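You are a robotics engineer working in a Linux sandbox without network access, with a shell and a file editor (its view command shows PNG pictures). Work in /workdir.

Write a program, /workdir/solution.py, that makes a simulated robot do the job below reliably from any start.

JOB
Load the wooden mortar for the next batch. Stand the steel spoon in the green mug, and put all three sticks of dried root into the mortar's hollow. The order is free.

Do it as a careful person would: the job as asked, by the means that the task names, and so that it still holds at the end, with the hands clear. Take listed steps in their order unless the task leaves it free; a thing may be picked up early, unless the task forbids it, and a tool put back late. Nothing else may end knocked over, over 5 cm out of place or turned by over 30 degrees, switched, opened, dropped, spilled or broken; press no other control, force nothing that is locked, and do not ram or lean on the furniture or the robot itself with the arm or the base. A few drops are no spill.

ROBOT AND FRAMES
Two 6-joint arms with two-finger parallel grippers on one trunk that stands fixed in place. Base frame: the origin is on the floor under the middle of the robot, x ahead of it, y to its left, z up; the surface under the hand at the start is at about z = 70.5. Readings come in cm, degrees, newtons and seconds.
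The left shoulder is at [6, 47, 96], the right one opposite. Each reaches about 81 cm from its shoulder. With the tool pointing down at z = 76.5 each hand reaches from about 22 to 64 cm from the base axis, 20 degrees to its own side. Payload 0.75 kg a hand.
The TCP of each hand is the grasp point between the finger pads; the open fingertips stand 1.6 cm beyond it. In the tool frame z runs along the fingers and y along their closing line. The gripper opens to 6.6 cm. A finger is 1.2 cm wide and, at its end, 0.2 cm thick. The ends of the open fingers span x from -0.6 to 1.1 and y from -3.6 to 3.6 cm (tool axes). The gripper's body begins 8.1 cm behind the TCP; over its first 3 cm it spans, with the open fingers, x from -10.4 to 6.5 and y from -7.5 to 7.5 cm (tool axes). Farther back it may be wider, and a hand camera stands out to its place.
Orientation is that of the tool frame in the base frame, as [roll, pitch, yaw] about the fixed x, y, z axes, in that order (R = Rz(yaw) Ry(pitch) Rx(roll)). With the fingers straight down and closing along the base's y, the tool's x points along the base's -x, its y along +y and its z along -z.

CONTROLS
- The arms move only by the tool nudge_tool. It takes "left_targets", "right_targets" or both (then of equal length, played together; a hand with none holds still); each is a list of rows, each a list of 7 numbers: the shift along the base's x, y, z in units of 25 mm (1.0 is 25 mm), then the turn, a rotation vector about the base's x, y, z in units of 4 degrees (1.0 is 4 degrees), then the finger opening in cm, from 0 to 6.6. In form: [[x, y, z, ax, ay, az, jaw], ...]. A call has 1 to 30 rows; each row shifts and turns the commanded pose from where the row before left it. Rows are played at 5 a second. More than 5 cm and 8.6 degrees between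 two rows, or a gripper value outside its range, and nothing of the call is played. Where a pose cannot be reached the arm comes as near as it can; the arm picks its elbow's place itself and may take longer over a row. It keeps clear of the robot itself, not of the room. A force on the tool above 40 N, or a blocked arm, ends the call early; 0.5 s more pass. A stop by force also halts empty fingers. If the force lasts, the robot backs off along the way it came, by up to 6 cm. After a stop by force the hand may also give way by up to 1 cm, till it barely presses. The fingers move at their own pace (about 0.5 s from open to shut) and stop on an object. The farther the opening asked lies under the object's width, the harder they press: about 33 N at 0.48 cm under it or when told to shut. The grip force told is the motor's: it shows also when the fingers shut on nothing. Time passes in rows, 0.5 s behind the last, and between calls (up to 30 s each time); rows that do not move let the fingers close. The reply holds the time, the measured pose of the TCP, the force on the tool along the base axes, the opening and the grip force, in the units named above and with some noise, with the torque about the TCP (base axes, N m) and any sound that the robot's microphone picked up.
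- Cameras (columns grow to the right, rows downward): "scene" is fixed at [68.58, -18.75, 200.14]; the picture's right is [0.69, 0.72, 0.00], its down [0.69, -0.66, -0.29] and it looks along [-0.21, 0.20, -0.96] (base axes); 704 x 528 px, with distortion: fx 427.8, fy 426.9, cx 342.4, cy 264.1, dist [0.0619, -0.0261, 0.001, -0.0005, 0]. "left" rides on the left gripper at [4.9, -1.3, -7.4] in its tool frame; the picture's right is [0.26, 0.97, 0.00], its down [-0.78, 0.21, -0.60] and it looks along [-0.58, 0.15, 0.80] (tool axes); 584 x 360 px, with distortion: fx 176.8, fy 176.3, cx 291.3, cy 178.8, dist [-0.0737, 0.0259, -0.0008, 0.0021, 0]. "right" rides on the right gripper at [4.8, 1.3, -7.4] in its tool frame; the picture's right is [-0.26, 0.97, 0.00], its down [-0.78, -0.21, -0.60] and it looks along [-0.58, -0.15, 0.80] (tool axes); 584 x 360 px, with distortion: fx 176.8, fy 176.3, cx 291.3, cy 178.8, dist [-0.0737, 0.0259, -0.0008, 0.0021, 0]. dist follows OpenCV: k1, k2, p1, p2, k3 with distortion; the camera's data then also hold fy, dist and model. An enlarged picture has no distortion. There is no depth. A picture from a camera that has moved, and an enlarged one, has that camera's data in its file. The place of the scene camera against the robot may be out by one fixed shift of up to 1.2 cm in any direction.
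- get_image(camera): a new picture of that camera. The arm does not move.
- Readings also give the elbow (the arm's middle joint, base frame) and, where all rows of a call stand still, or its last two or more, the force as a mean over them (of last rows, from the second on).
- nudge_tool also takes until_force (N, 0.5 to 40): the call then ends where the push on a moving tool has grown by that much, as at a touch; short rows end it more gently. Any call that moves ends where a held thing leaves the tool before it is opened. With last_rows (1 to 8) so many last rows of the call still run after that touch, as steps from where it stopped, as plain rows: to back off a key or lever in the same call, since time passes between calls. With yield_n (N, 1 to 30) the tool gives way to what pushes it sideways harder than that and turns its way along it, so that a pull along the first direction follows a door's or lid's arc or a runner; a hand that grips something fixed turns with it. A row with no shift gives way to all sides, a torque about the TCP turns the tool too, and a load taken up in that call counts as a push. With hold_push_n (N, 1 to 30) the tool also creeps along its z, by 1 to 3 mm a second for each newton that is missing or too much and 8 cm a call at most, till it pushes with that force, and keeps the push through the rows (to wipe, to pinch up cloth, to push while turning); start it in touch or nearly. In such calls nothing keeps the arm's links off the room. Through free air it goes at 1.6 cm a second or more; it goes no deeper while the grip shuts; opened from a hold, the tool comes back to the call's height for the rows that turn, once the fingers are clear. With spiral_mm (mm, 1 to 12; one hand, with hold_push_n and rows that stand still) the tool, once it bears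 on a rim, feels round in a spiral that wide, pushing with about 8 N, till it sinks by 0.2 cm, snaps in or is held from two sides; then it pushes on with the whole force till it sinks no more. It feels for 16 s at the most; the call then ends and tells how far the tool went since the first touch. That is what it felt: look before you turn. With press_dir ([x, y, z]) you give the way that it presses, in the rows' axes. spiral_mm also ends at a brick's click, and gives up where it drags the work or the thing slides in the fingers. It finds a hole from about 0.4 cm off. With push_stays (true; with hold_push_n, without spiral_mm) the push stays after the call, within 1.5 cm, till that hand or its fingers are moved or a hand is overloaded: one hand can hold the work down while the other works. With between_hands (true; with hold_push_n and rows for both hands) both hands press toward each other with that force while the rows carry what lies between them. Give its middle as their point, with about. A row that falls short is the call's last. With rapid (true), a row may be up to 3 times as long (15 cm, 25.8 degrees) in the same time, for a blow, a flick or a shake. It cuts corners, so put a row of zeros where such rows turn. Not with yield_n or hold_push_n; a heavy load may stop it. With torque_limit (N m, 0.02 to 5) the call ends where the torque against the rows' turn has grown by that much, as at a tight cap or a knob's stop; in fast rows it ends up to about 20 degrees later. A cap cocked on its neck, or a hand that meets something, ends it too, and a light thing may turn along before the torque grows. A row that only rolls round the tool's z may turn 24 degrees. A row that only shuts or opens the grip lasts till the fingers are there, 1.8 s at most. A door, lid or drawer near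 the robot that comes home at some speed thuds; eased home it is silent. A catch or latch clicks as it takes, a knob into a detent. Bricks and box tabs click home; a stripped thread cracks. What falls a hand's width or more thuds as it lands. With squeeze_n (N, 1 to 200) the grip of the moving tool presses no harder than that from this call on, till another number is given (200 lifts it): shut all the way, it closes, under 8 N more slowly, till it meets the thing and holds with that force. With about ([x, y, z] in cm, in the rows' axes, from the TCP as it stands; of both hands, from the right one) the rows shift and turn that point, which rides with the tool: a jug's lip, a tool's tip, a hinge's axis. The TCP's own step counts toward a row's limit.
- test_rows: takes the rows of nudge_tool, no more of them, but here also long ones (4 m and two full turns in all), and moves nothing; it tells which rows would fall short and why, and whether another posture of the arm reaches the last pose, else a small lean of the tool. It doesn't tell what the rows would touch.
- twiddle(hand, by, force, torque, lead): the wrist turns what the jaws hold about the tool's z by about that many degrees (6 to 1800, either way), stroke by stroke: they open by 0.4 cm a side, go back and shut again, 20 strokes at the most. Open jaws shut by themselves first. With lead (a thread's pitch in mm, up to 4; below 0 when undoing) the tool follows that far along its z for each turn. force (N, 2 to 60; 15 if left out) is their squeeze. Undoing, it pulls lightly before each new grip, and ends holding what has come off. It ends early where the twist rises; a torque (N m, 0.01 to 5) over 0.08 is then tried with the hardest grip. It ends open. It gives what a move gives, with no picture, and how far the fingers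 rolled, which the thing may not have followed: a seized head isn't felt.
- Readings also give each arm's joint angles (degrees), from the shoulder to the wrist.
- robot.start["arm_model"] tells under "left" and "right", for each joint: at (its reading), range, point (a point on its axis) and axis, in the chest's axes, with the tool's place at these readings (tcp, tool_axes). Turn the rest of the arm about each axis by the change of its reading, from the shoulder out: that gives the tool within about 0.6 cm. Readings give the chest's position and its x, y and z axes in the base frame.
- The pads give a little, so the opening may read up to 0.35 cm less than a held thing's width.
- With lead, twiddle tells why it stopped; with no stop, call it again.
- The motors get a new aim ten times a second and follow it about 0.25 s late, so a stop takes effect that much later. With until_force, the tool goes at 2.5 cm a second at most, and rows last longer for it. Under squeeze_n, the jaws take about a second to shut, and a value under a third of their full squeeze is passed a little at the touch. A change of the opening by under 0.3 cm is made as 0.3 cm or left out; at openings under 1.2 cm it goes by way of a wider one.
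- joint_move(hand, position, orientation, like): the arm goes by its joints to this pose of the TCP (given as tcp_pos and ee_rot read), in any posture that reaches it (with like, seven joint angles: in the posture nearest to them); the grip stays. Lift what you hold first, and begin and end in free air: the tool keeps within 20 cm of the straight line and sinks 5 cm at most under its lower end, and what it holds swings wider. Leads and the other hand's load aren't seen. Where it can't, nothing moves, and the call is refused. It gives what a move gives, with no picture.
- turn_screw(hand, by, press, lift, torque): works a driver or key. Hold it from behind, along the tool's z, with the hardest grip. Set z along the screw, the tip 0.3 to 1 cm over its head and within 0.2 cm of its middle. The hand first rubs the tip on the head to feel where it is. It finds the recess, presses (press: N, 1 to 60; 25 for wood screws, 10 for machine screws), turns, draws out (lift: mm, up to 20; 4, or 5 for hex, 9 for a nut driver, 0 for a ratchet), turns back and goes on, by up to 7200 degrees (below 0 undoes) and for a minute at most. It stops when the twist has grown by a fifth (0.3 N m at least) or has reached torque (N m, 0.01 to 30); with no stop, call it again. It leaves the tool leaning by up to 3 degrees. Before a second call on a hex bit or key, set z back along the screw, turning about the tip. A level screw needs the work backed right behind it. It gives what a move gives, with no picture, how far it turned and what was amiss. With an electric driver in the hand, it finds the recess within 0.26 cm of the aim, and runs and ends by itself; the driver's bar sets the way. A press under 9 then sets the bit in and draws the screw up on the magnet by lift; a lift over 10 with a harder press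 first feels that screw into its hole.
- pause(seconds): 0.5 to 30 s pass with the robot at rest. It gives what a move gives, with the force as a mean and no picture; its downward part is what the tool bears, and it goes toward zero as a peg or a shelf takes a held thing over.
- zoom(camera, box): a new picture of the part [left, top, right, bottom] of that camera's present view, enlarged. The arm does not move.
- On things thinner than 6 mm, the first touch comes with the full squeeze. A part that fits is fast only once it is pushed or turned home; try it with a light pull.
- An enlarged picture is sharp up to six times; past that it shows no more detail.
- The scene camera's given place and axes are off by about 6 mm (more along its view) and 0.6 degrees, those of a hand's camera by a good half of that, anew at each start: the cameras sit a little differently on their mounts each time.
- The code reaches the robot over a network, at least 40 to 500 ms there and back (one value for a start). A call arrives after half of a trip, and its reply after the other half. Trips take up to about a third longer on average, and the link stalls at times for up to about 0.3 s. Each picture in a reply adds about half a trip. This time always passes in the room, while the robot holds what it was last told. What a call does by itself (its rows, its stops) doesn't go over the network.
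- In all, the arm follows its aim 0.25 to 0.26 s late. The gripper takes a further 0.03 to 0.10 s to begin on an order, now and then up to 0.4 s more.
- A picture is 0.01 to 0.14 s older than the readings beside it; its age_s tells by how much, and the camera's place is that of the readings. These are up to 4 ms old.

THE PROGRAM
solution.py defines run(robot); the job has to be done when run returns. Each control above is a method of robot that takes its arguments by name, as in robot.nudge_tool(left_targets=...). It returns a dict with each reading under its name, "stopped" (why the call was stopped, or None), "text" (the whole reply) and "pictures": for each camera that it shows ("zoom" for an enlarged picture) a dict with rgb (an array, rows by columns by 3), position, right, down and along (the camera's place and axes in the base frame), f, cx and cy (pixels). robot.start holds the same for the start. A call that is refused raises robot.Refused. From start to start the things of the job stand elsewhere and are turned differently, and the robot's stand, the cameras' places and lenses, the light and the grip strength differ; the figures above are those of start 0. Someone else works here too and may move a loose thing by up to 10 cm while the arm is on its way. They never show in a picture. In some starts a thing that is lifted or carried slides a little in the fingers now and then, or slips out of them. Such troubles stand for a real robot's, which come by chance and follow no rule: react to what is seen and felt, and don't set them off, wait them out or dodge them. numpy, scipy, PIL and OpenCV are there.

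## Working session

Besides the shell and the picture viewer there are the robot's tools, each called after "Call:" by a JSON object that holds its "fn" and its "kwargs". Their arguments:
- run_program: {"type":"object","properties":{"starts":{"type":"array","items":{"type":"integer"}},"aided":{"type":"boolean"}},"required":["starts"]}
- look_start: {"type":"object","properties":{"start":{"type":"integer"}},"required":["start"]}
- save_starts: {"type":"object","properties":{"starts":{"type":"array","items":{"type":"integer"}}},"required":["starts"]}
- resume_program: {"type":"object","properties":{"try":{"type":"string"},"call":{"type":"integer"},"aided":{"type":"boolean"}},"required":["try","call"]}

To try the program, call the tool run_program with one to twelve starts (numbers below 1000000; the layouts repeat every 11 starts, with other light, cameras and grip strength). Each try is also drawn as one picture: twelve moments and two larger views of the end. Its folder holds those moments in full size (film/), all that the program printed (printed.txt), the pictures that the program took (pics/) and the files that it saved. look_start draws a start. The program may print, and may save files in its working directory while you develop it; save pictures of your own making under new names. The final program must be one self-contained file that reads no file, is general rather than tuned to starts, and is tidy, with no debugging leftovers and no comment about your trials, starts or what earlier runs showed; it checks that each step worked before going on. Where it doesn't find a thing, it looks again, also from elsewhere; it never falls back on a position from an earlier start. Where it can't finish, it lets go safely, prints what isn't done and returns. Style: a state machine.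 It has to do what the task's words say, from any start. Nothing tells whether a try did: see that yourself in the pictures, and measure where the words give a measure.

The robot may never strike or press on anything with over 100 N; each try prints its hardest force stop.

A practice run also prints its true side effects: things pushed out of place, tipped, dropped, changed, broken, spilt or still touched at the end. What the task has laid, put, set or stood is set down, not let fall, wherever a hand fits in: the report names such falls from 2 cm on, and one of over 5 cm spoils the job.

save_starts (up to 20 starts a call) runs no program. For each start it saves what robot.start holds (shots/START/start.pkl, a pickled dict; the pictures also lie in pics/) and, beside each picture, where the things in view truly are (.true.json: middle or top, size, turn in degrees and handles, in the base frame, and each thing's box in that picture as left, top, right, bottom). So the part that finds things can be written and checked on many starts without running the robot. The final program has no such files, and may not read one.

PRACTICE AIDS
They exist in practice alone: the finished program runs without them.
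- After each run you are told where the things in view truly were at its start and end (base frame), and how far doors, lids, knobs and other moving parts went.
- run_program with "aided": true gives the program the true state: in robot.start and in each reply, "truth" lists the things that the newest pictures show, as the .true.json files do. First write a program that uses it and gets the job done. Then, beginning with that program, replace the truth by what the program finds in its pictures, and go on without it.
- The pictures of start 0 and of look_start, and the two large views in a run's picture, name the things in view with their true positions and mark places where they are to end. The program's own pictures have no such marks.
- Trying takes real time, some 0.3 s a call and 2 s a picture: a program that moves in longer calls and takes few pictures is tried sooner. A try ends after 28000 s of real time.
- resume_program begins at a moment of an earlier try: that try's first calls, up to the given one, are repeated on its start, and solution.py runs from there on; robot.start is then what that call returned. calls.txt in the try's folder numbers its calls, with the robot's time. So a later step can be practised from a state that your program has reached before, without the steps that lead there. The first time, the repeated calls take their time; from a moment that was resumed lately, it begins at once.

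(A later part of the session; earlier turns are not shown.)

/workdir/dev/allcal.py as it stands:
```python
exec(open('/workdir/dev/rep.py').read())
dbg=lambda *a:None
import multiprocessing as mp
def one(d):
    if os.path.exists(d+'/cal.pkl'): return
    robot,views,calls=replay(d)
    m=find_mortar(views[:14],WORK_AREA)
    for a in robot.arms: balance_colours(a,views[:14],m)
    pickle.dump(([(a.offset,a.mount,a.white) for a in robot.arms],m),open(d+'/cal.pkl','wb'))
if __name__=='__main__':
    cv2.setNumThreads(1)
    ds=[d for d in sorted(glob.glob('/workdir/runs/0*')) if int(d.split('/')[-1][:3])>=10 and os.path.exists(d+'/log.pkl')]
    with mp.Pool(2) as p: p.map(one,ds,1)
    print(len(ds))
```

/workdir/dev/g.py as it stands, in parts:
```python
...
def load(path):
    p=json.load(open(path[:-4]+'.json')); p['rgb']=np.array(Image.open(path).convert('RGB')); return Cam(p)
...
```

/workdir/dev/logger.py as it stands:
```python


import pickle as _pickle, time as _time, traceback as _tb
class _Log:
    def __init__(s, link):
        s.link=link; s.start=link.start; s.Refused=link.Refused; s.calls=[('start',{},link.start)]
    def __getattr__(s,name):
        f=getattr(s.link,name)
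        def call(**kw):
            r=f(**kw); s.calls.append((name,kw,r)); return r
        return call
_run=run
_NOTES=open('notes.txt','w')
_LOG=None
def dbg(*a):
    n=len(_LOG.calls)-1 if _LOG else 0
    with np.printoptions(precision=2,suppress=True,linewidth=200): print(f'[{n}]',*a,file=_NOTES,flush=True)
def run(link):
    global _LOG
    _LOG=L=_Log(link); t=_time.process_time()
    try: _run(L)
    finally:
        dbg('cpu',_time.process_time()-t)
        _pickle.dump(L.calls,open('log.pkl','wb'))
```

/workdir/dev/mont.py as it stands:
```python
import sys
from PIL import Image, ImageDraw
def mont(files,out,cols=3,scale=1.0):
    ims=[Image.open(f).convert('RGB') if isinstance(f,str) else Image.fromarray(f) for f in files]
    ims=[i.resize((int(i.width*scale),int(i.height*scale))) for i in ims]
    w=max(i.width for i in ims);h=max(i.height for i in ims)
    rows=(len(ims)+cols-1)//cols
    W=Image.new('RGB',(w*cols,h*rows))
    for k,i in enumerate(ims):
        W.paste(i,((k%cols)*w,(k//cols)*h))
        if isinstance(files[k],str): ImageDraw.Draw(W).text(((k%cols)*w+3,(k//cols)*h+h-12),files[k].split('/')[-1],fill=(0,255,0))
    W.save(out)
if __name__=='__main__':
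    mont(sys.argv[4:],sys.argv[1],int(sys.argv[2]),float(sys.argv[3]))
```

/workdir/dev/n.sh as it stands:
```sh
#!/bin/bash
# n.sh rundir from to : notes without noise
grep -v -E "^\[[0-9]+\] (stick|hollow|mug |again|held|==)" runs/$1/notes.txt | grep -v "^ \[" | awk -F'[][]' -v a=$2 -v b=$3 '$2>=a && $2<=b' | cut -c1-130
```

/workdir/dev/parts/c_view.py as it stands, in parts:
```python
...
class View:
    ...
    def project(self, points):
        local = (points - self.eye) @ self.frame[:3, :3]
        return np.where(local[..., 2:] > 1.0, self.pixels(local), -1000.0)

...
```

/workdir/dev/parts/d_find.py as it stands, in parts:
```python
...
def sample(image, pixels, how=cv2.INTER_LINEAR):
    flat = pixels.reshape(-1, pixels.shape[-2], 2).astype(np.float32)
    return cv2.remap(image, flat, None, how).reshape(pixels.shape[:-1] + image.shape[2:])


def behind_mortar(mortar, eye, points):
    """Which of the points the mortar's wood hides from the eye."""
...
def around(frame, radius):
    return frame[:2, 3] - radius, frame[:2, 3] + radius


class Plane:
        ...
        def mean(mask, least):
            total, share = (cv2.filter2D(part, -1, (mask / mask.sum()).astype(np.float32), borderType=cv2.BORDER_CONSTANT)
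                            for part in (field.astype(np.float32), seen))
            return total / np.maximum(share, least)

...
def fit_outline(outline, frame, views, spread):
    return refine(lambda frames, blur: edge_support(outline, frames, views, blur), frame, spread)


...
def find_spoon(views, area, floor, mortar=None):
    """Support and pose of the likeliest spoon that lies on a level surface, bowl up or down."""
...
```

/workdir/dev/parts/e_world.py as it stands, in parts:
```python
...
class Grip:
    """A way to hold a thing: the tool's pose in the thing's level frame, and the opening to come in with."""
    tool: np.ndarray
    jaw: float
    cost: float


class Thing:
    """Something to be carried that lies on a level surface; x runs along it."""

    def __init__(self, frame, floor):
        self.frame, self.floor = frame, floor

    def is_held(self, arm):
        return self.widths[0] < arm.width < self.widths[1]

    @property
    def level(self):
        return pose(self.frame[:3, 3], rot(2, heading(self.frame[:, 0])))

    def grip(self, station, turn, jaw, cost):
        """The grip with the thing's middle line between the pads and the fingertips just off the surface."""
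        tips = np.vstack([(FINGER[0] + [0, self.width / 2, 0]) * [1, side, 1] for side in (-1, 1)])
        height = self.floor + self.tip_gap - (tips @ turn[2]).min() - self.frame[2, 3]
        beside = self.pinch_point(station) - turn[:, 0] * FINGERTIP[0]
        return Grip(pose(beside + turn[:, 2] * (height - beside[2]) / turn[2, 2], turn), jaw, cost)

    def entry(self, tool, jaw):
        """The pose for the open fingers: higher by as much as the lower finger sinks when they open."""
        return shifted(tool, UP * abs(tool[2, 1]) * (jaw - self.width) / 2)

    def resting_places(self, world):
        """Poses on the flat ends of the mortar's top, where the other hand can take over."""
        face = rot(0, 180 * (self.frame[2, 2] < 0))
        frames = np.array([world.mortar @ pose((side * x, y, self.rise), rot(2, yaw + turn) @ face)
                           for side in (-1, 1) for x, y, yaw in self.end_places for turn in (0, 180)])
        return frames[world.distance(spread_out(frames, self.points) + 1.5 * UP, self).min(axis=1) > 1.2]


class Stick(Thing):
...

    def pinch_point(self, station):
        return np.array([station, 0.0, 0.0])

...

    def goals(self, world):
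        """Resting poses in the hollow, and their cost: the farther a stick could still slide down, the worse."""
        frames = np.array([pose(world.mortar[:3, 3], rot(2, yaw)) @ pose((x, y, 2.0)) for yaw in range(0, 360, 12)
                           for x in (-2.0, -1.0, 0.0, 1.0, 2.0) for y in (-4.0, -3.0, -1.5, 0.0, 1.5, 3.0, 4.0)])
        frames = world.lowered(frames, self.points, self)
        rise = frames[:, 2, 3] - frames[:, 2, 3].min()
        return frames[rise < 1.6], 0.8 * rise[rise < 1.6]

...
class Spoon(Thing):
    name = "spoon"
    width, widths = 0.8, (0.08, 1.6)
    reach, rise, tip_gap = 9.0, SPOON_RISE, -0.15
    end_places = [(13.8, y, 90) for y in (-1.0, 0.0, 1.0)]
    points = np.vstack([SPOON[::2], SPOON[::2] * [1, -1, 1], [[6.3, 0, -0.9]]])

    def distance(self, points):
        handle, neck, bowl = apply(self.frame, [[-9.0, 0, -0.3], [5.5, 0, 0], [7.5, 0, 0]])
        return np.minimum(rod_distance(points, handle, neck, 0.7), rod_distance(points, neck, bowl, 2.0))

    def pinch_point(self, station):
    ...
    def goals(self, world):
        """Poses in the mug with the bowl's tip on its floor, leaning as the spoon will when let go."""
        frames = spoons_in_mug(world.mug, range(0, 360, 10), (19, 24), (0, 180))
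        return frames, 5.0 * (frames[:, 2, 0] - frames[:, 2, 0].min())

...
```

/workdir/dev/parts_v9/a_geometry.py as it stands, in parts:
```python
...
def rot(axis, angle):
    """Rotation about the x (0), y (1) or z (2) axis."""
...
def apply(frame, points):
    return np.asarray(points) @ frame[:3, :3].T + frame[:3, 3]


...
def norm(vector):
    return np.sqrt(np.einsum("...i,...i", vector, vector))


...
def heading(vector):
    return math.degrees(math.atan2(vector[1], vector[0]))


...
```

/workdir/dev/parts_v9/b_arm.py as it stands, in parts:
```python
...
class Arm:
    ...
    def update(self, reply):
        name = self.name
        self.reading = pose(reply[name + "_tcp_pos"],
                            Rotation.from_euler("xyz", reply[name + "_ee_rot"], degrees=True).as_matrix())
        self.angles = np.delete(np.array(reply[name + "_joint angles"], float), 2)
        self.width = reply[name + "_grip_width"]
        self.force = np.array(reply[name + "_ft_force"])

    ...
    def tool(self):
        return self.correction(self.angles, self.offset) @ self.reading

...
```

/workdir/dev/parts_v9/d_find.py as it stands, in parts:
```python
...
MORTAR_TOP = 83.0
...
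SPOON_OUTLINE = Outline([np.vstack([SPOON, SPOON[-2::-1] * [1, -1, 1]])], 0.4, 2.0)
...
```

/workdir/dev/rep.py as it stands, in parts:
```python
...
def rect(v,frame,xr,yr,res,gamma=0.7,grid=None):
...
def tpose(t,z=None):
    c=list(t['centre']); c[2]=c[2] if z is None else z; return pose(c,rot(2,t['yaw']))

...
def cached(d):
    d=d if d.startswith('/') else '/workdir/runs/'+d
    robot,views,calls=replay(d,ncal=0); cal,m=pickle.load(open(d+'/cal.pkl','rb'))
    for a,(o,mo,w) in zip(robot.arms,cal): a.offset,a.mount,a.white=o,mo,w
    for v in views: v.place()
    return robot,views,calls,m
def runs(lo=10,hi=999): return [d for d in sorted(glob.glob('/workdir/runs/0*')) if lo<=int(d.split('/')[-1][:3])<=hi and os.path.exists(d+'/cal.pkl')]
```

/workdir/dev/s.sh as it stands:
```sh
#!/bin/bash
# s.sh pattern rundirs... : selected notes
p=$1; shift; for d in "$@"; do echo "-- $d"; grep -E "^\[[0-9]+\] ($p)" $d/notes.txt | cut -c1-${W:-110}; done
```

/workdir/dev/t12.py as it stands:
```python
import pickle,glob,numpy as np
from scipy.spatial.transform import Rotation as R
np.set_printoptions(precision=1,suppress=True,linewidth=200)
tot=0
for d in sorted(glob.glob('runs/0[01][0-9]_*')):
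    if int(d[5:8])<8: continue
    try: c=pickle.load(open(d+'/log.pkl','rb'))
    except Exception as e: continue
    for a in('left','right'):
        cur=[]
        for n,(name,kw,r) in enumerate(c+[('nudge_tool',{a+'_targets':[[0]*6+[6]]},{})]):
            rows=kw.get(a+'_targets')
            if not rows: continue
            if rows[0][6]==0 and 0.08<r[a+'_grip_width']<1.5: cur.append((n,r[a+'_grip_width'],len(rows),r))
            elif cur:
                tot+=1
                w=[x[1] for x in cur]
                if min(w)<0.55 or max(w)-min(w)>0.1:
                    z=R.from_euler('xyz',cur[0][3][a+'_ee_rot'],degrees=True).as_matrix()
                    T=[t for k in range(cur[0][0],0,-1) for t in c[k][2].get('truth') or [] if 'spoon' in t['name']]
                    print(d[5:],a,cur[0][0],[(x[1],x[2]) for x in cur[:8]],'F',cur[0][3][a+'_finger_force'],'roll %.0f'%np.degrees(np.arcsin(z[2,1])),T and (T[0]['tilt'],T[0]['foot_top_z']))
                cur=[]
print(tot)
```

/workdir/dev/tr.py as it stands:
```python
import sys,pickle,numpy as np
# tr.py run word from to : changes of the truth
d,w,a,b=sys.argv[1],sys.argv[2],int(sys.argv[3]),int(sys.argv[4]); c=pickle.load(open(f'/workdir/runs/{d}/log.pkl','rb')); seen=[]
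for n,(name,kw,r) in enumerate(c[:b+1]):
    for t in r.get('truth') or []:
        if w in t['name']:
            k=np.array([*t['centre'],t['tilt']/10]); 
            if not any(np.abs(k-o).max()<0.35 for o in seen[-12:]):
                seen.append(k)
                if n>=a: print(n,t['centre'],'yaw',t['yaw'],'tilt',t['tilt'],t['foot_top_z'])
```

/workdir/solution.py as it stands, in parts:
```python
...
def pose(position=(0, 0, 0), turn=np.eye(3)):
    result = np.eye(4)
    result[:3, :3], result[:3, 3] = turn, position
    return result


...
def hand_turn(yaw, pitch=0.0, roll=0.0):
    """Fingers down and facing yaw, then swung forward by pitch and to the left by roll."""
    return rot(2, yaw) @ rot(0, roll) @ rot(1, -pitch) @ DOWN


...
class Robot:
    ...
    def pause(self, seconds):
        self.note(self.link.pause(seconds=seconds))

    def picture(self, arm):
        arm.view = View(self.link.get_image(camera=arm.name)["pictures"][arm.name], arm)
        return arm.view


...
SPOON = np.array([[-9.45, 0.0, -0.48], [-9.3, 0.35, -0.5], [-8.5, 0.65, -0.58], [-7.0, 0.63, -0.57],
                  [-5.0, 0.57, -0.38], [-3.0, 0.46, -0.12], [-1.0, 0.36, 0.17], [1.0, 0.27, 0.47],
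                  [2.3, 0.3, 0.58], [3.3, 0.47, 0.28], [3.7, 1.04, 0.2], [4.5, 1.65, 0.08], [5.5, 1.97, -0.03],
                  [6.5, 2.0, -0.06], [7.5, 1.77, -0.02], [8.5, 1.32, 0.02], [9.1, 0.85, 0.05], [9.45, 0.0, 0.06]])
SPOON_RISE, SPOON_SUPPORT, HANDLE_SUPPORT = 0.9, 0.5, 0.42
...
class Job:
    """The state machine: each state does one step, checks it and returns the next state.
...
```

```bash
cd /workdir; sed -n 28,34p runs/012_start48/calls.txt | cut -c1-170; ls runs/012_start48; cat > dev/exp1.py <<'E'
import numpy as np
SQ=SQUEEZE
def run(robot):
    def show(tag,r):
        t=[t for t in robot.get_image(camera='right').get('truth') or [] if 'spoon' in t['name']]
        print(tag,'t',r['t'],'w',r['right_grip_width'],'F',r['right_finger_force'],t and (t[0]['tilt'],t[0]['yaw'],t[0]['centre'],t[0]['foot_top_z']))
    show('before',robot.pause(seconds=0.5))
    show('shut',robot.nudge_tool(right_targets=[[0.0]*7]*3,squeeze_n=SQ))
    show('lift',robot.nudge_tool(right_targets=[[0,0,0.4,0,0,0,0]]*4))
    for k in range(6): show('wait',robot.nudge_tool(right_targets=[[0,0,0.5,0,0,0,0]]*5+[[0,0,-0.5,0,0,0,0]]*5+[[0.0]*7]*10))
    robot.nudge_tool(right_targets=[[0,0,-0.4,0,0,0,0]]*4)
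    robot.nudge_tool(right_targets=[[0,0,0,0,0,0,4]]*3+[[0,0,1,0,0,0,4]]*3)
E
sed 's/SQUEEZE/200/' dev/exp1.py > solution.py
```

```text
28 47.4 s nudge_tool
29 49.0 s nudge_tool
30 49.9 s nudge_tool
31 51.3 s nudge_tool
32 52.8 s nudge_tool
33 55.9 s nudge_tool
34 56.0 s get_image
cal.pkl
calls.txt
film
film.png
log.pkl
notes.txt
pics
printed.txt
solution.py
```

Call:
{"fn": "resume_program", "kwargs": {"try": "012_start48", "call": 30, "aided": true}}

```text
start 48: the program ran to its end; ended at 87 s after 20 calls; force stops 0; side effects: none; picture: runs/015_start48/film.png
truly, at the start (base frame, cm): steel spoon middle [51.3, -16.4, 83.8], turned -80.0 degrees; mug middle [46.6, -43.5, 75.2], turned 62.0 degrees; phone stand middle [81.0, 73.0, 89.5], turned -10.0 degrees; stick of dried root middle [38.8, 26.5, 71.6], turned 29.0 degrees; wooden mortar middle [40.4, -8.6, 76.7], turned -80.0 degrees; stick of dried root middle [47.1, 24.0, 71.7], turned -90.0 degrees; stick of dried root middle [43.3, 42.1, 71.6], turned 104.0 degrees
truly, at the end (base frame, cm): steel spoon middle [55.0, -17.1, 79.6], turned 3.0 degrees; mug middle [46.6, -43.5, 75.2], turned 62.0 degrees; phone stand middle [81.0, 73.0, 89.5], turned -10.0 degrees; stick of dried root middle [38.8, 26.5, 71.6], turned 29.0 degrees; wooden mortar middle [40.4, -8.6, 76.7], turned -80.0 degrees; stick of dried root middle [47.1, 24.0, 71.7], turned -90.0 degrees; stick of dried root middle [43.3, 42.1, 71.6], turned 104.0 degrees; flat brush middle [63.5, -42.5, 71.3], turned -62.0 degrees; blue pail middle [68.3, 45.3, 80.4], turned -90.0 degrees; lilac basin middle [85.5, -33.5, 75.6], turned -90.0 degrees
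truly, parts that move: bristles of the flat brush turns from -45 (shut) to 45 (open) degrees: 1.3 at the start, 1.3 to 1.3 on the way, 1.3 at the end
before t 51.0 w 3.58 F 0.0 (17, -80.0, [51.3, -16.4, 83.8], [82.4, 85.3])
shut t 52.7 w 0.77 F 23.0 (14, -80.0, [51.5, -16.3, 83.9], [82.5, 85.2])
lift t 54.3 w 0.77 F 23.4 (15, -79.0, [51.4, -16.6, 86.3], [84.9, 87.7])
wait t 59.1 w 0.77 F 22.9 (14, -78.0, [51.4, -16.7, 85.6], [84.2, 87.0])
wait t 64.0 w 0.16 F 22.9 (90, -71.0, [51.6, -16.6, 85.5], [82.7, 88.2])
wait t 68.8 w 0.16 F 23.2 (90, -71.0, [51.5, -16.7, 85.4], [82.8, 88.0])
wait t 73.7 w 0.16 F 23.0 (90, -71.0, [51.7, -16.5, 85.3], [82.8, 87.7])
wait t 78.5 w 0.16 F 23.0 (91, -71.0, [51.7, -16.5, 85.6], [82.7, 88.6])
wait t 83.3 w 0.16 F 23.2 (90, -71.0, [51.6, -16.5, 85.2], [82.9, 87.5])
```

```bash
cd /workdir; sed 's/SQUEEZE/7/' dev/exp1.py > solution.py
```

```text
(no output)
```

Call:
{"fn": "resume_program", "kwargs": {"try": "012_start48", "call": 30, "aided": true}}

```text
start 48: the program ran to its end; ended at 89 s after 20 calls; force stops 0; side effects: none; picture: runs/016_start48/film.png
truly, at the start (base frame, cm): steel spoon middle [51.3, -16.4, 83.8], turned -80.0 degrees; mug middle [46.6, -43.5, 75.2], turned 62.0 degrees; phone stand middle [81.0, 73.0, 89.5], turned -10.0 degrees; stick of dried root middle [38.8, 26.5, 71.6], turned 29.0 degrees; wooden mortar middle [40.4, -8.6, 76.7], turned -80.0 degrees; stick of dried root middle [47.1, 24.0, 71.7], turned -90.0 degrees; stick of dried root middle [43.3, 42.1, 71.6], turned 104.0 degrees
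truly, at the end (base frame, cm): steel spoon middle [51.6, -16.4, 83.9], turned -79.0 degrees; mug middle [46.6, -43.5, 75.2], turned 62.0 degrees; phone stand middle [81.0, 73.0, 89.5], turned -10.0 degrees; stick of dried root middle [38.8, 26.5, 71.6], turned 29.0 degrees; wooden mortar middle [40.4, -8.6, 76.7], turned -80.0 degrees; stick of dried root middle [47.1, 24.0, 71.7], turned -90.0 degrees; stick of dried root middle [43.3, 42.1, 71.6], turned 104.0 degrees; flat brush middle [63.5, -42.5, 71.3], turned -62.0 degrees; blue pail middle [68.3, 45.3, 80.4], turned -90.0 degrees; lilac basin middle [85.5, -33.5, 75.6], turned -90.0 degrees
truly, parts that move: bristles of the flat brush turns from -45 (shut) to 45 (open) degrees: 1.3 at the start, 1.3 to 1.3 on the way, 1.3 at the end
before t 51.0 w 3.58 F 0.0 (17, -80.0, [51.3, -16.4, 83.8], [82.4, 85.3])
shut t 54.3 w 0.79 F 15.5 (12, -80.0, [51.6, -16.3, 83.9], [82.6, 85.2])
lift t 55.9 w 0.79 F 15.7 (11, -81.0, [51.3, -16.6, 86.0], [84.6, 87.3])
wait t 60.8 w 0.79 F 15.7 (10, -80.0, [51.3, -16.7, 85.6], [84.3, 86.9])
wait t 65.6 w 0.79 F 15.8 (10, -80.0, [51.2, -16.8, 85.4], [84.1, 86.6])
wait t 70.4 w 0.79 F 15.7 (13, -79.0, [51.2, -16.8, 85.3], [83.4, 87.2])
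wait t 75.3 w 0.79 F 15.5 (13, -79.0, [51.4, -16.6, 85.3], [83.4, 87.2])
wait t 80.1 w 0.79 F 15.5 (14, -79.0, [51.3, -16.6, 85.6], [83.6, 87.5])
wait t 85.0 w 0.79 F 16.1 (14, -79.0, [51.3, -16.7, 85.4], [83.4, 87.3])
```

```bash
cd /workdir; cat > dev/t13.py <<'E'
exec(open('/workdir/dev/rep.py').read())
dbg=lambda *a:None
for d in runs(10,14):
    robot,views,c,m=cached(d)
    for a in('right','left'):
        ns=[n for n,(name,kw,r) in enumerate(c) if kw.get(a+'_targets') and kw[a+'_targets'][0][6]==0 and 0.08<r[a+'_grip_width']<1.5]
        if ns: break
    n0=ns[0]; ns=[n for n in ns if n<n0+16]
    pre=[v for v in views if v.n<n0][-2:]
    sup,F=find_spoon(views[:14],around(m,30),MORTAR_TOP,m); rolls=[F]
    for v in pre: F=fit_outline(SPOON_OUTLINE,F,[v],(0.4,0.4,0,4,0,2))[1]; rolls.append(F)
    T=[t for t in pre[-1].truth if 'spoon' in t['name']][0]
    w=[c[n][2][a+'_grip_width'] for n in ns]; arm=getattr(robot,a); arm.update(c[n0][2]); tool=arm.tool
    lev=rot(2,heading(F[:3,0])); 
    print(d[18:],'tilt',T['tilt'],'est',[round(math.degrees(math.asin(f[2,1]))) for f in rolls],'hand roll %.0f'%math.degrees(math.asin(tool[2,1]*np.sign(tool[:3,1]@lev[:,1]))),'off %.1f'%((tool[:3,3]-T['centre'])@lev[:,1]),'w',w[0],'FLIP' if min(w)<0.5 else '')
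E
python3 dev/t13.py
```

```text
start34 tilt 17 est [12, 16, 17] hand roll 0 off -0.1 w 0.77 
start35 tilt 17 est [9, 12, 15] hand roll -0 off 0.3 w 0.75 
start38 tilt 17 est [12, 17, 17] hand roll -0 off 0.1 w 0.76 FLIP
start39 tilt 17 est [11, 19, 15] hand roll 0 off 0.2 w 0.74 
start34 tilt 17 est [11, 16, 17] hand roll -0 off -0.0 w 0.76 FLIP
start40 tilt 17 est [4, 8, 13] hand roll -0 off 0.2 w 0.75 
start41 tilt 17 est [14, 16, 15] hand roll -0 off -0.4 w 0.77 FLIP
start42 tilt 17 est [-7, -3, 1] hand roll -0 off -0.2 w 0.76 
start43 tilt 17 est [6, 15, 17] hand roll 0 off 0.3 w 0.78 
start44 tilt 17 est [9, 16, 16] hand roll -0 off 0.1 w 0.78 
start45 tilt 17 est [10, 16, 16] hand roll -0 off 0.1 w 0.74 
start46 tilt 17 est [10, 14, 14] hand roll -0 off 0.3 w 0.74 
start47 tilt 17 est [10, 15, 14] hand roll -0 off -0.6 w 0.71 
start48 tilt 17 est [11, 15, 15] hand roll 0 off 0.0 w 0.77 FLIP
start49 tilt 17 est [12, 15, 15] hand roll 0 off -0.0 w 0.76 
start50 tilt 17 est [11, 14, 15] hand roll 0 off 0.2 w 0.73 
start51 tilt 17 est [8, 12, 13] hand roll -0 off -0.0 w 0.75 
start52 tilt 17 est [13, 16, 17] hand roll 0 off 0.2 w 0.78 
start53 tilt 17 est [-2, 10, 3] hand roll -0 off -0.2 w 0.74 
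start54 tilt 17 est [10, 16, 18] hand roll 0 off 0.3 w 0.74 
start55 tilt 17 est [7, 15, 17] hand roll -0 off 0.2 w 0.76 
start56 tilt 17 est [4, 12, 16] hand roll -0 off -0.2 w 0.75 FLIP
start57 tilt 17 est [14, 13, 14] hand roll -0 off 0.4 w 0.76 
start58 tilt 17 est [11, 17, 16] hand roll -0 off -0.5 w 0.76 
start59 tilt 17 est [12, 13, 15] hand roll 1 off -0.0 w 0.76 
start60 tilt 17 est [13, 16, 16] hand roll 0 off -0.1 w 0.14 FLIP
start61 tilt 17 est [12, 13, 15] hand roll 0 off 0.1 w 0.73 FLIP
start62 tilt 17 est [13, 16, 15] hand roll -0 off 0.4 w 0.74 
start63 tilt 17 est [11, 15, 16] hand roll 0 off -0.1 w 0.76 
start64 tilt 17 est [3, 13, 15] hand roll -0 off -0.1 w 0.78 
start65 tilt 17 est [6, 10, 13] hand roll 0 off -0.0 w 0.78 FLIP
start66 tilt 17 est [7, 15, 16] hand roll 0 off -0.1 w 0.73 
start67 tilt 17 est [11, 16, 17] hand roll 0 off 0.2 w 0.75 FLIP
start68 tilt 17 est [11, 12, 13] hand roll -0 off 0.2 w 0.74 
start69 tilt 17 est [11, 15, 15] hand roll -0 off -0.9 w 0.75 
start70 tilt 17 est [10, 12, 16] hand roll 0 off -0.1 w 0.73 
start71 tilt 17 est [12, 16, 17] hand roll -0 off 0.4 w 0.79 
start72 tilt 17 est [12, 15, 16] hand roll 0 off -0.2 w 0.77 
start73 tilt 17 est [6, 12, 13] hand roll -0 off 0.4 w 0.76 
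start74 tilt 17 est [13, 16, 17] hand roll 0 off 0.3 w 0.78 
```

```bash
cd /workdir; cp -r dev/parts dev/parts_v10; python3 - <<'E'
import re
p='dev/parts/e_world.py'; s=open(p).read()
old=s[s.index("    def pinch_point(self, station):\n        \"\"\"Where the arched"):s.index("    def goals(self, world):\n        \"\"\"Poses in the mug")]
new='''    @property
    def stance(self):
        """The spoon rests on one side of its bowl. The fingers tilt with it, or the thin handle rolls between them."""
        tilt = math.degrees(math.asin(self.frame[2, 1])) * np.sign(self.frame[2, 2])
        return super().stance @ pose(turn=rot(0, np.clip(tilt, -14, 14)))

    def pinch_point(self, station):
        return np.array([station, 0.0, self.frame[2, :3] @ [station, 0.0, np.interp(station, SPOON[:, 0], SPOON[:, 2])]])

    def grips(self):
        """Leaning toward the handle's end spares the wrist later; facing that end, the camera sees the bowl."""
        return [self.grip(station, hand_turn(facing, lean if facing == 0 else -lean, roll), 3.6,
                          0.02 * abs(lean - 34) + 0.12 * abs(roll) + 1.0 * (facing == 0) + 0.5 * abs(station + 2))
                for station in (-2.0, -3.0) for facing in (0, 180) for lean in (-10, 0, 10, 18, 26, 34)
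                for roll in (-14, -7, 0, 7, 14)]

'''
s=s.replace(old,new).replace("reach, rise, tip_gap = 9.0, SPOON_RISE, -0.15","reach, rise, tip_gap = 9.0, SPOON_RISE, -0.1")
s=s.replace("""    def level(self):
        return pose""","""    def stance(self):
        \"\"\"The frame in which its grips are given.\"\"\"
        return pose""").replace("the tool's pose in the thing's level frame","the tool's pose in the thing's stance")
open(p,'w').write(s)
for p in ('e_world','f_plan','h_job'):
    p=f'dev/parts/{p}.py'; s=open(p).read(); s=re.sub(r'\.level\b','.stance',s); open(p,'w').write(s)
E
grep -n "stance @\|\.stance" dev/parts/*.py | cut -c1-150
cat > dev/spoononly.py <<'E'


# dev only: end after the spoon; hold it for a while first
_choose=Job.choose; _carry=Job.carry
def choose(self): return None if self.world.standing else _choose(self)
def carry(self):
    if HOLD_P and not getattr(self,'waited',0):
        self.waited=1
        for k in range(3):
            self.robot.pause(5.0); self.robot.picture(self.arm)
            t=[t for t in _LOG.calls[-1][2].get('truth') or [] if 'spoon' in t['name']]
            dbg('HOLD',self.arm.width,t and (t[0]['tilt'],t[0]['foot_top_z']),'hand roll',round(math.degrees(math.asin(self.arm.tool[2,1]))))
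    return _carry(self)
Job.choose=choose; Job.carry=carry
E
cat > dev/bspoon.sh <<'E'
#!/bin/bash
cd /workdir; (cat dev/parts/*.py dev/logger.py; sed "s/HOLD_P/$1/" dev/spoononly.py) > solution.py; python3 -m py_compile solution.py && wc -l solution.py
E
chmod +x dev/bspoon.sh; dev/bspoon.sh 1
```

```text
dev/parts/e_world.py:256:        return super().stance @ pose(turn=rot(0, np.clip(tilt, -14, 14)))
dev/parts/f_plan.py:44:    tools = np.array([thing.entry(thing.stance @ grip.tool, grip.jaw) for grip in grips])
dev/parts/f_plan.py:64:        cost += best_place(world, arm, thing, inverse(thing.frame) @ thing.stance @ grips[index].tool, goals)[0]
dev/parts/f_plan.py:76:        hold = inverse(laid.frame) @ laid.stance @ grip.tool
dev/parts/h_job.py:100:        return self.thing.entry(self.thing.stance @ self.plan.grip.tool, self.plan.grip.jaw)
dev/parts/h_job.py:123:        entry, tool = self.entry(), thing.stance @ grip.tool
1573 solution.py
```

Call:
{"fn": "run_program", "kwargs": {"starts": [41,48,56,60,61,65,67], "aided": true}}

```text
start 41: the program ran to its end; ended at 105 s after 49 calls; force stops 0; side effects: none; picture: runs/017_start41/film.png
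truly, at the start (base frame, cm): steel spoon middle [51.1, -3.6, 83.8], turned -5.0 degrees; mug middle [45.0, -38.4, 75.2], turned 84.0 degrees; phone stand middle [81.8, 81.5, 89.5], turned -80.0 degrees; stick of dried root middle [37.1, 19.2, 71.6], turned 69.0 degrees; wooden mortar middle [40.9, -12.1, 76.7], turned -5.0 degrees; stick of dried root middle [46.5, 25.8, 71.7], turned -140.0 degrees; stick of dried root middle [43.0, 40.9, 71.6], turned -105.0 degrees; blue pail middle [68.3, 45.3, 80.4], turned -90.0 degrees; white dosing cup middle [73.2, 41.4, 74.1], turned -90.0 degrees
truly, at the end (base frame, cm): steel spoon middle [44.2, -37.6, 78.7], turned -80.0 degrees; mug middle [45.0, -38.4, 75.2], turned 84.0 degrees; phone stand middle [81.8, 81.5, 89.5], turned -80.0 degrees; stick of dried root middle [37.1, 19.2, 71.6], turned 69.0 degrees; wooden mortar middle [40.9, -12.1, 76.7], turned -5.0 degrees; stick of dried root middle [46.5, 25.8, 71.7], turned -140.0 degrees; stick of dried root middle [43.0, 40.9, 71.6], turned -105.0 degrees; flat brush middle [63.5, -42.5, 71.3], turned -62.0 degrees; blue pail middle [68.3, 45.3, 80.4], turned -90.0 degrees
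truly, parts that move: bristles of the flat brush turns from -45 (shut) to 45 (open) degrees: 1.3 at the start, 1.3 to 1.3 on the way, 1.3 at the end
Not done: only 0 of the sticks are in the hollow

start 48: the program ran to its end; ended at 91 s after 53 calls; force stops 1, the hardest at 40 N; side effects: none; picture: runs/017_start48/film.png
truly, at the start (base frame, cm): steel spoon middle [51.3, -16.4, 83.8], turned -80.0 degrees; mug middle [46.6, -43.5, 75.2], turned 62.0 degrees; phone stand middle [81.0, 73.0, 89.5], turned -10.0 degrees; stick of dried root middle [38.8, 26.5, 71.6], turned 29.0 degrees; wooden mortar middle [40.4, -8.6, 76.7], turned -80.0 degrees; stick of dried root middle [47.1, 24.0, 71.7], turned -90.0 degrees; stick of dried root middle [43.3, 42.1, 71.6], turned 104.0 degrees
truly, at the end (base frame, cm): steel spoon middle [46.0, -42.4, 78.7], turned -96.0 degrees; mug middle [46.6, -43.5, 75.2], turned 62.0 degrees; phone stand middle [81.0, 73.0, 89.5], turned -10.0 degrees; stick of dried root middle [38.8, 26.5, 71.6], turned 29.0 degrees; wooden mortar middle [40.4, -8.6, 76.7], turned -80.0 degrees; stick of dried root middle [47.1, 24.0, 71.7], turned -90.0 degrees; stick of dried root middle [43.3, 42.1, 71.6], turned 104.0 degrees; flat brush middle [63.5, -42.5, 71.3], turned -62.0 degrees; bristles of the flat brush middle [69.0, -53.0, 71.3], turned to 1.3 degrees (shut -45.0, open 45.0); blue pail middle [68.3, 45.3, 80.4], turned -90.0 degrees
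truly, parts that move: bristles of the flat brush turns from -45 (shut) to 45 (open) degrees: 1.3 at the start, 1.3 to 1.3 on the way, 1.3 at the end
Not done: only 0 of the sticks are in the hollow

start 56: the program ran to its end; ended at 88 s after 50 calls; force stops 0; side effects: none; picture: runs/017_start56/film.png
truly, at the start (base frame, cm): steel spoon middle [43.3, -22.1, 83.8], turned -133.0 degrees; mug middle [38.7, -42.8, 75.2], turned -103.0 degrees; phone stand middle [83.9, 78.5, 89.5], turned -5.0 degrees; stick of dried root middle [37.6, 25.9, 71.6], turned 129.0 degrees; wooden mortar middle [42.9, -8.7, 76.7], turned -133.0 degrees; stick of dried root middle [47.3, 28.2, 71.7], turned 61.0 degrees; stick of dried root middle [39.3, 36.9, 71.6], turned -179.0 degrees
truly, at the end (base frame, cm): steel spoon middle [37.6, -38.8, 78.8], turned -64.0 degrees; mug middle [38.7, -42.8, 75.2], turned -103.0 degrees; phone stand middle [83.9, 78.5, 89.5], turned -5.0 degrees; stick of dried root middle [37.6, 25.9, 71.6], turned 129.0 degrees; wooden mortar middle [42.9, -8.7, 76.7], turned -133.0 degrees; stick of dried root middle [47.3, 28.2, 71.7], turned 61.0 degrees; stick of dried root middle [39.3, 36.9, 71.6], turned -179.0 degrees; flat brush middle [63.5, -42.5, 71.3], turned -62.0 degrees; blue pail middle [68.3, 45.3, 80.4], turned -90.0 degrees
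truly, parts that move: bristles of the flat brush turns from -45 (shut) to 45 (open) degrees: 1.3 at the start, 1.3 to 1.3 on the way, 1.3 at the end
Not done: only 0 of the sticks are in the hollow

start 60: the program ran to its end; ended at 93 s after 49 calls; force stops 0; side effects: none; picture: runs/017_start60/film.png
truly, at the start (base frame, cm): steel spoon middle [49.8, -13.6, 83.8], turned -8.0 degrees; mug middle [44.9, -51.3, 75.2], turned -141.0 degrees; phone stand middle [83.3, 66.4, 89.5], turned -21.0 degrees; stick of dried root middle [39.1, 14.6, 71.6], turned -53.0 degrees; wooden mortar middle [39.0, -21.4, 76.7], turned -9.0 degrees; stick of dried root middle [50.3, 14.1, 71.7], turned 89.0 degrees; stick of dried root middle [46.5, 27.3, 71.6], turned 70.0 degrees
truly, at the end (base frame, cm): steel spoon middle [46.4, -47.5, 78.7], turned -91.0 degrees; mug middle [44.9, -51.3, 75.2], turned -141.0 degrees; phone stand middle [83.3, 66.4, 89.5], turned -21.0 degrees; stick of dried root middle [39.1, 14.6, 71.6], turned -53.0 degrees; wooden mortar middle [39.0, -21.4, 76.7], turned -9.0 degrees; stick of dried root middle [50.3, 14.1, 71.7], turned 89.0 degrees; stick of dried root middle [46.5, 27.3, 71.6], turned 70.0 degrees; flat brush middle [63.5, -52.5, 71.3], turned -62.0 degrees; bristles of the flat brush middle [69.0, -63.0, 71.3], turned to 1.3 degrees (shut -45.0, open 45.0); blue pail middle [68.3, 35.3, 80.4], turned -90.0 degrees; lilac basin middle [85.5, -43.5, 75.6], turned -90.0 degrees
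truly, parts that move: bristles of the flat brush turns from -45 (shut) to 45 (open) degrees: 1.3 at the start, 1.3 to 1.3 on the way, 1.3 at the end
Not done: only 0 of the sticks are in the hollow

start 61: the program ran to its end; ended at 109 s after 50 calls; force stops 0; side effects: none; picture: runs/017_start61/film.png
truly, at the start (base frame, cm): steel spoon middle [53.7, -18.8, 83.8], turned -85.0 degrees; mug middle [45.0, -37.6, 75.2], turned 7.0 degrees; phone stand middle [95.2, 63.9, 89.5], turned 139.0 degrees; stick of dried root middle [36.6, 14.0, 71.6], turned -10.0 degrees; wooden mortar middle [43.6, -10.1, 76.7], turned -85.0 degrees; stick of dried root middle [47.0, 14.0, 71.7], turned -90.0 degrees; stick of dried root middle [35.7, 33.7, 71.6], turned 78.0 degrees
truly, at the end (base frame, cm): steel spoon middle [42.2, -35.3, 78.8], turned -71.0 degrees; mug middle [45.0, -37.6, 75.2], turned 7.0 degrees; phone stand middle [95.2, 63.9, 89.5], turned 139.0 degrees; stick of dried root middle [36.6, 14.0, 71.6], turned -10.0 degrees; wooden mortar middle [43.6, -10.1, 76.7], turned -85.0 degrees; stick of dried root middle [47.0, 14.0, 71.7], turned -90.0 degrees; stick of dried root middle [35.7, 33.7, 71.6], turned 78.0 degrees; flat brush middle [63.5, -52.5, 71.3], turned -62.0 degrees; bristles of the flat brush middle [69.0, -63.0, 71.3], turned to 1.3 degrees (shut -45.0, open 45.0); blue pail middle [68.3, 35.3, 80.4], turned -90.0 degrees
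truly, parts that move: bristles of the flat brush turns from -45 (shut) to 45 (open) degrees: 1.3 at the start, 1.3 to 1.3 on the way, 1.3 at the end
Not done: only 0 of the sticks are in the hollow

start 65: the program ran to its end; ended at 104 s after 50 calls; force stops 0; side effects: none; picture: runs/017_start65/film.png
truly, at the start (base frame, cm): steel spoon middle [44.2, -14.2, 83.8], turned -88.0 degrees; mug middle [34.3, -44.0, 75.2], turned -65.0 degrees; phone stand middle [88.2, 56.9, 89.5], turned -143.0 degrees; stick of dried root middle [30.0, 23.2, 71.6], turned 63.0 degrees; wooden mortar middle [34.5, -5.1, 76.7], turned -88.0 degrees; stick of dried root middle [44.1, 25.0, 71.7], turned -75.0 degrees; stick of dried root middle [38.6, 33.3, 71.6], turned 1.0 degrees
truly, at the end (base frame, cm): steel spoon middle [33.6, -39.7, 78.8], turned -99.0 degrees; mug middle [34.3, -44.0, 75.2], turned -65.0 degrees; phone stand middle [88.2, 56.9, 89.5], turned -143.0 degrees; stick of dried root middle [30.0, 23.2, 71.6], turned 63.0 degrees; wooden mortar middle [34.5, -5.1, 76.7], turned -88.0 degrees; stick of dried root middle [44.1, 25.0, 71.7], turned -75.0 degrees; stick of dried root middle [38.6, 33.3, 71.6], turned 1.0 degrees; blue pail middle [63.3, 45.3, 80.4], turned -90.0 degrees; flat brush middle [58.5, -42.5, 71.3], turned -62.0 degrees; bristles of the flat brush middle [64.0, -53.0, 71.3], turned to 1.3 degrees (shut -45.0, open 45.0)
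truly, parts that move: bristles of the flat brush turns from -45 (shut) to 45 (open) degrees: 1.3 at the start, 1.3 to 1.3 on the way, 1.3 at the end
Not done: only 0 of the sticks are in the hollow

start 67: the program ran to its end; ended at 411 s after 197 calls; force stops 0; side effects: none; picture: runs/017_start67/film.png
truly, at the start (base frame, cm): steel spoon middle [43.3, -22.1, 83.8], turned -133.0 degrees; mug middle [38.7, -42.7, 75.2], turned -103.0 degrees; phone stand middle [83.9, 78.5, 89.5], turned -5.0 degrees; stick of dried root middle [37.6, 25.9, 71.6], turned 129.0 degrees; wooden mortar middle [42.9, -8.7, 76.7], turned -133.0 degrees; stick of dried root middle [47.3, 28.2, 71.7], turned 61.0 degrees; stick of dried root middle [39.3, 36.9, 71.6], turned -179.0 degrees
truly, at the end (base frame, cm): steel spoon middle [45.7, -25.6, 71.5], turned 43.0 degrees; mug middle [38.7, -42.7, 75.2], turned -103.0 degrees; phone stand middle [83.9, 78.5, 89.5], turned -5.0 degrees; stick of dried root middle [45.6, -5.9, 77.9], turned -54.0 degrees; wooden mortar middle [42.9, -8.7, 76.7], turned -133.0 degrees; stick of dried root middle [42.1, -7.5, 77.9], turned -50.0 degrees; stick of dried root middle [42.6, -8.9, 75.9], turned -131.0 degrees; blue pail middle [68.3, 45.3, 80.4], turned -90.0 degrees
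truly, parts that move: bristles of the flat brush turns from -45 (shut) to 45 (open) degrees: 1.3 at the start, 1.3 to 1.3 on the way, 1.3 at the end
carry: stopped in row 7 (right hand): the held thing left the tool; the commanded pose is now the measured one
Not done: the spoon does not stand in the mug
```

```bash
cd /workdir; W=100 dev/s.sh "HOLD|TROUBLE|width|plan sp" runs/017_*; python3 dev/t12.py | tail -3
```

```text
-- runs/017_start41
[21] plan spoon [51.46 -3.83 84.01] right False 1.2193284057680318 [ 0.17 -0.   -0.98]
[30] width 0.79 [-15.8 -15.    4.7] [-0.04 -0.13 -0.31]
[33] HOLD 0.77 (16, [85.0, 87.8]) hand roll -13
[35] HOLD 0.77 (16, [85.3, 88.1]) hand roll -13
[37] HOLD 0.77 (16, [85.5, 88.4]) hand roll -14
-- runs/017_start48
[21] plan spoon [ 51.01 -16.28  84.24] right False 0.8849217608088571 [ 0.17 -0.   -0.98]
[33] width 0.79 [ 0.5  3.2 10.7] [ 0.02 -0.1  -0.44]
[36] HOLD 0.79 (16, [85.5, 88.3]) hand roll -14
[38] HOLD 0.79 (16, [85.6, 88.6]) hand roll -14
[40] HOLD 0.79 (16, [85.7, 88.8]) hand roll -14
-- runs/017_start56
[21] plan spoon [ 42.66 -22.55  83.89] right False 0.7967706332535621 [ 0.17 -0.   -0.98]
[30] width 0.78 [-5.7 -2.5 10.7] [ 0.01 -0.05 -0.2 ]
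[33] HOLD 0.78 (17, [85.7, 88.5]) hand roll -14
[35] HOLD 0.78 (17, [85.8, 88.7]) hand roll -14
[37] HOLD 0.78 (17, [85.8, 88.9]) hand roll -14
-- runs/017_start60
[21] plan spoon [ 49.64 -13.9   84.07] right False 1.2044462843444552 [ 0.17 -0.   -0.98]
[30] width 0.75 [-0.9 -1.2 10.3] [-0.11  0.   -0.19]
[33] HOLD 0.75 (16, [85.6, 88.5]) hand roll -14
[35] HOLD 0.75 (16, [85.8, 88.7]) hand roll -14
[37] HOLD 0.75 (16, [86.0, 88.9]) hand roll -14
-- runs/017_start61
[21] plan spoon [ 53.72 -19.54  84.1 ] right False 1.0168153922246235 [ 0.17 -0.   -0.98]
[30] width 0.77 [ 4.   6.8 11.7] [-0.06 -0.07 -0.31]
[33] HOLD 0.77 (16, [85.5, 88.3]) hand roll -13
[35] HOLD 0.77 (16, [85.7, 88.5]) hand roll -14
[37] HOLD 0.77 (16, [85.8, 88.7]) hand roll -14
-- runs/017_start65
[21] plan spoon [ 44.46 -14.16  84.09] right False 1.031244672509219 [ 0.17 -0.   -0.98]
[30] width 0.8 [-12.  -13.2   6.9] [-0.14 -0.12 -0.32]
[33] HOLD 0.8 (16, [85.2, 88.1]) hand roll -13
[35] HOLD 0.8 (17, [85.3, 88.4]) hand roll -13
[37] HOLD 0.8 (17, [85.4, 88.6]) hand roll -14
-- runs/017_start67
[21] plan spoon [ 42.54 -22.52  83.98] right False 0.6291112111844723 [ 0.31 -0.   -0.95]
[30] width 0.78 [ 6.9  9.5 13. ] [ 0.03 -0.03 -0.14]
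[33] HOLD 0.78 (17, [85.5, 88.6]) hand roll -14
[35] HOLD 0.78 (17, [85.7, 88.7]) hand roll -14
[37] HOLD 0.78 (17, [85.9, 88.8]) hand roll -14
[38] TROUBLE stopped in row 7 (right hand): the held thing left the tool; the commanded pose is now 
[88] width 2.96 [1.4 1.4 4.8] [ 0.14 -0.    0.11]
[105] width 2.93 [2.9 3.6 8.8] [0.03 0.1  0.08]
[128] width 2.99 [-10.2   6.3   4.8] [-0.14  0.19  0.08]
[149] width 2.78 [-4.4  3.4  5.2] [ 0.03 -0.01  0.04]
014_start65 right 29 [(0.78, 3), (0.78, 4), (0.17, 13), (0.17, 14), (0.17, 1), (0.17, 7), (0.17, 5), (0.17, 4)] F 22.1 roll -2 (17, [82.3, 85.3])
014_start67 right 29 [(0.75, 3), (0.75, 4), (0.75, 11), (0.75, 14), (0.75, 1), (0.14, 7), (0.14, 6), (0.14, 5)] F 32.9 roll -0 (10, [82.6, 85.1])
59
```

```bash
cd /workdir; dev/n.sh 017_start48 24 34; python3 - <<'E'
import pickle
c=pickle.load(open('/workdir/runs/017_start48/log.pkl','rb'))
for n in range(26,35):
    name,kw,r=c[n]
    if name=='nudge_tool': print(n,len(kw['right_targets']),[round(x,2) for x in kw['right_targets'][-1]],r['right_tcp_pos'],r['right_ft_force'],r['right_grip_width'],(r['stopped'] or '')[:130])
E
grep -E "spoon [0-9]|leaning|== s" runs/017_start67/notes.txt | cut -c1-100 | head -30; python3 dev/tr.py 017_start67 spoon 30 70; python3 - <<'E'
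import pickle
c=pickle.load(open('/workdir/runs/017_start67/log.pkl','rb')); r=c[38][2]; print(r['right_tcp_pos'],r['right_ee_rot'],r['right_grip_width'],r['text'][-300:])
E
```

```text
[24] seen [-0.04  0.04 -0.01] [ 0.76 -4.27  0.03]
[25] travel right [0.16 0.22 0.07] [ 0.34 -0.17 -0.09] 6.61
[26] seen [-0.05 -0.07 -0.01] [ 0.19 -1.27  0.17]
[27] straight right [ 0.05  0.12 -0.02] [0.02 0.12 0.19] F [4.  3.6 5.9] 3.6
[28] straight right [ 0.15  0.21 -0.43] [ 0.12  0.26 -0.38] F [ 6.4  7.8 11.4] 3.64
[29] straight right [-0.12 -0.02 -0.44] [-0.49  0.25 -0.01] F [-15.3 -13.9   3.6] 3.62
[30] straight right [-0.16 -0.06 -0.43] [-0.41  0.37 -0.02] F [-12.5 -12.1  11.8] 3.62
[33] width 0.79 [ 0.5  3.2 10.7] [ 0.02 -0.1  -0.44]
[34] straight right [0.12 0.25 1.29] [ 0.73 -1.01  0.32] F [-2.  -0.4 -9.7] 0.79
27 2 [0.01, 0.03, -0.34, 0.05, -0.06, 0.02, 3.6] [50.67, -13.91, 86.87] [4.0, 3.6, 5.9] 3.6 
28 4 [0.01, -0.01, -0.22, 0.0, 0.01, -0.0, 3.6] [50.56, -13.99, 85.08] [6.4, 7.8, 11.4] 3.64 
29 1 [0.14, 0.14, -0.04, 0.13, 0.01, -0.15, 3.6] [50.83, -13.77, 85.09] [-15.3, -13.9, 3.6] 3.62 
30 1 [-0.09, 0.05, -0.17, -0.16, 0.03, 0.08, 3.6] [50.87, -13.73, 85.08] [-12.5, -12.1, 11.8] 3.62 
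31 4 [-0.02, -0.01, -0.07, -0.02, 0.02, -0.01, 1.5] [50.63, -13.63, 84.83] [-5.4, -4.5, -0.8] 1.53 stopped in row 2 (right hand): the force on the tool passed its limit at 40 N (the readings are from after the stop); the commande
32 3 [0.01, -0.02, -0.07, -0.0, -0.01, -0.01, 1.5] [50.69, -13.66, 84.83] [0.6, 2.9, 11.7] 1.49 
33 3 [0.0, 0.0, 0.0, 0.0, 0.0, 0.0, 0.0] [50.69, -13.68, 84.75] [0.5, 3.2, 10.7] 0.79 
34 5 [-0.0, -0.0, 0.32, 0.01, -0.0, -0.01, 0.0] [50.59, -13.94, 87.46] [-2.0, -0.4, -9.7] 0.79 
[0] == survey
[21] leaning [ 0.05  0.07 -0.08 -0.04]
[21] spoon 83.0 [0.62 0.57 0.43 0.4 ]
[42] == survey
[64] leaning [0.01 0.07 0.02 0.06]
[64] spoon 83.0 [0.44 0.39 0.38 0.38]
[64] spoon 70.5 [0.39 0.39 0.4  0.38]
[64] == search
[79] leaning [ 0.09 -0.05  0.1   0.03]
[79] spoon 83.0 [0.42 0.39 0.23 0.2 ]
[79] spoon 70.5 [0.37 0.38 0.4  0.38]
[160] == survey
[182] leaning [-0.01  0.01  0.1   0.03]
[182] spoon 83.0 [0.43 0.42 0.39 0.38]
[182] spoon 70.5 [0.39 0.39 0.38 0.38]
[182] == search
[197] leaning [0.07 0.   0.08 0.01]
[197] spoon 83.0 [0.42 0.41 0.21 0.21]
[197] spoon 70.5 [0.36 0.36 0.39 0.38]
31 [43.2, -22.0, 86.7] yaw -132.0 tilt 17 [85.1, 88.3]
34 [43.3, -21.8, 87.2] yaw -133.0 tilt 17 [85.7, 88.7]
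38 [45.7, -25.6, 71.5] yaw 43.0 tilt 177 [70.2, 72.7]
[47.53, -30.7, 88.58] [-175.0, -16.1, -98.8] 0.0 ight_elbow: [22.6, -38.0, 120.01]
right joints allow a turn about the tool's z of: [220.0, -120.0]
chest position: [0.0, 0.01, 96.0]
chest axes: [[1.0, 0.0, 0.0], [0.0, 1.0, 0.0], [0.0, 0.0, 1.0]]
stopped in row 7 (right hand): the held thing left the tool; the commanded pose is now the measured one
```

```bash
cd /workdir; OMP_NUM_THREADS=1 python3 dev/allcal.py; cat > dev/t14.py <<'E'
exec(open('/workdir/dev/rep.py').read())
robot,views,c,m=cached('017_start67')
vs=[v for v in views if 42<v.n<=79]
T=[t for v in vs for t in v.truth if 'spoon' in t['name']][0]; F=tpose(T)@pose(turn=rot(0,180))
ims=[]
for v in vs:
    pts=apply(F,SPOON_OUTLINE.points); vis=(sample(v.free,v.project(pts[None]),cv2.INTER_NEAREST)[0]>0)&~behind_mortar(m,v.eye,pts)
    if vis.mean()>0.3:
        s=fit_outline(SPOON_OUTLINE,F,[v],(0.3,0.3,0,4,1,2))[0]
        im=rect(v,tpose(T),(-13,13),(-6,6),0.1); cv2.putText(im,'%d vis%.1f d%.0f s%.2f'%(v.n,vis.mean(),norm(v.eye-F[:3,3]),s),(2,12),0,0.45,(255,255,0),1); ims.append(im)
ims+=[ims[0]*0]*(-len(ims)%4)
cv2.imwrite('v/a.png',np.vstack([np.hstack(ims[i:i+4]) for i in range(0,len(ims),4)])[...,::-1])
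E
python3 dev/t14.py
```

```text
47
```

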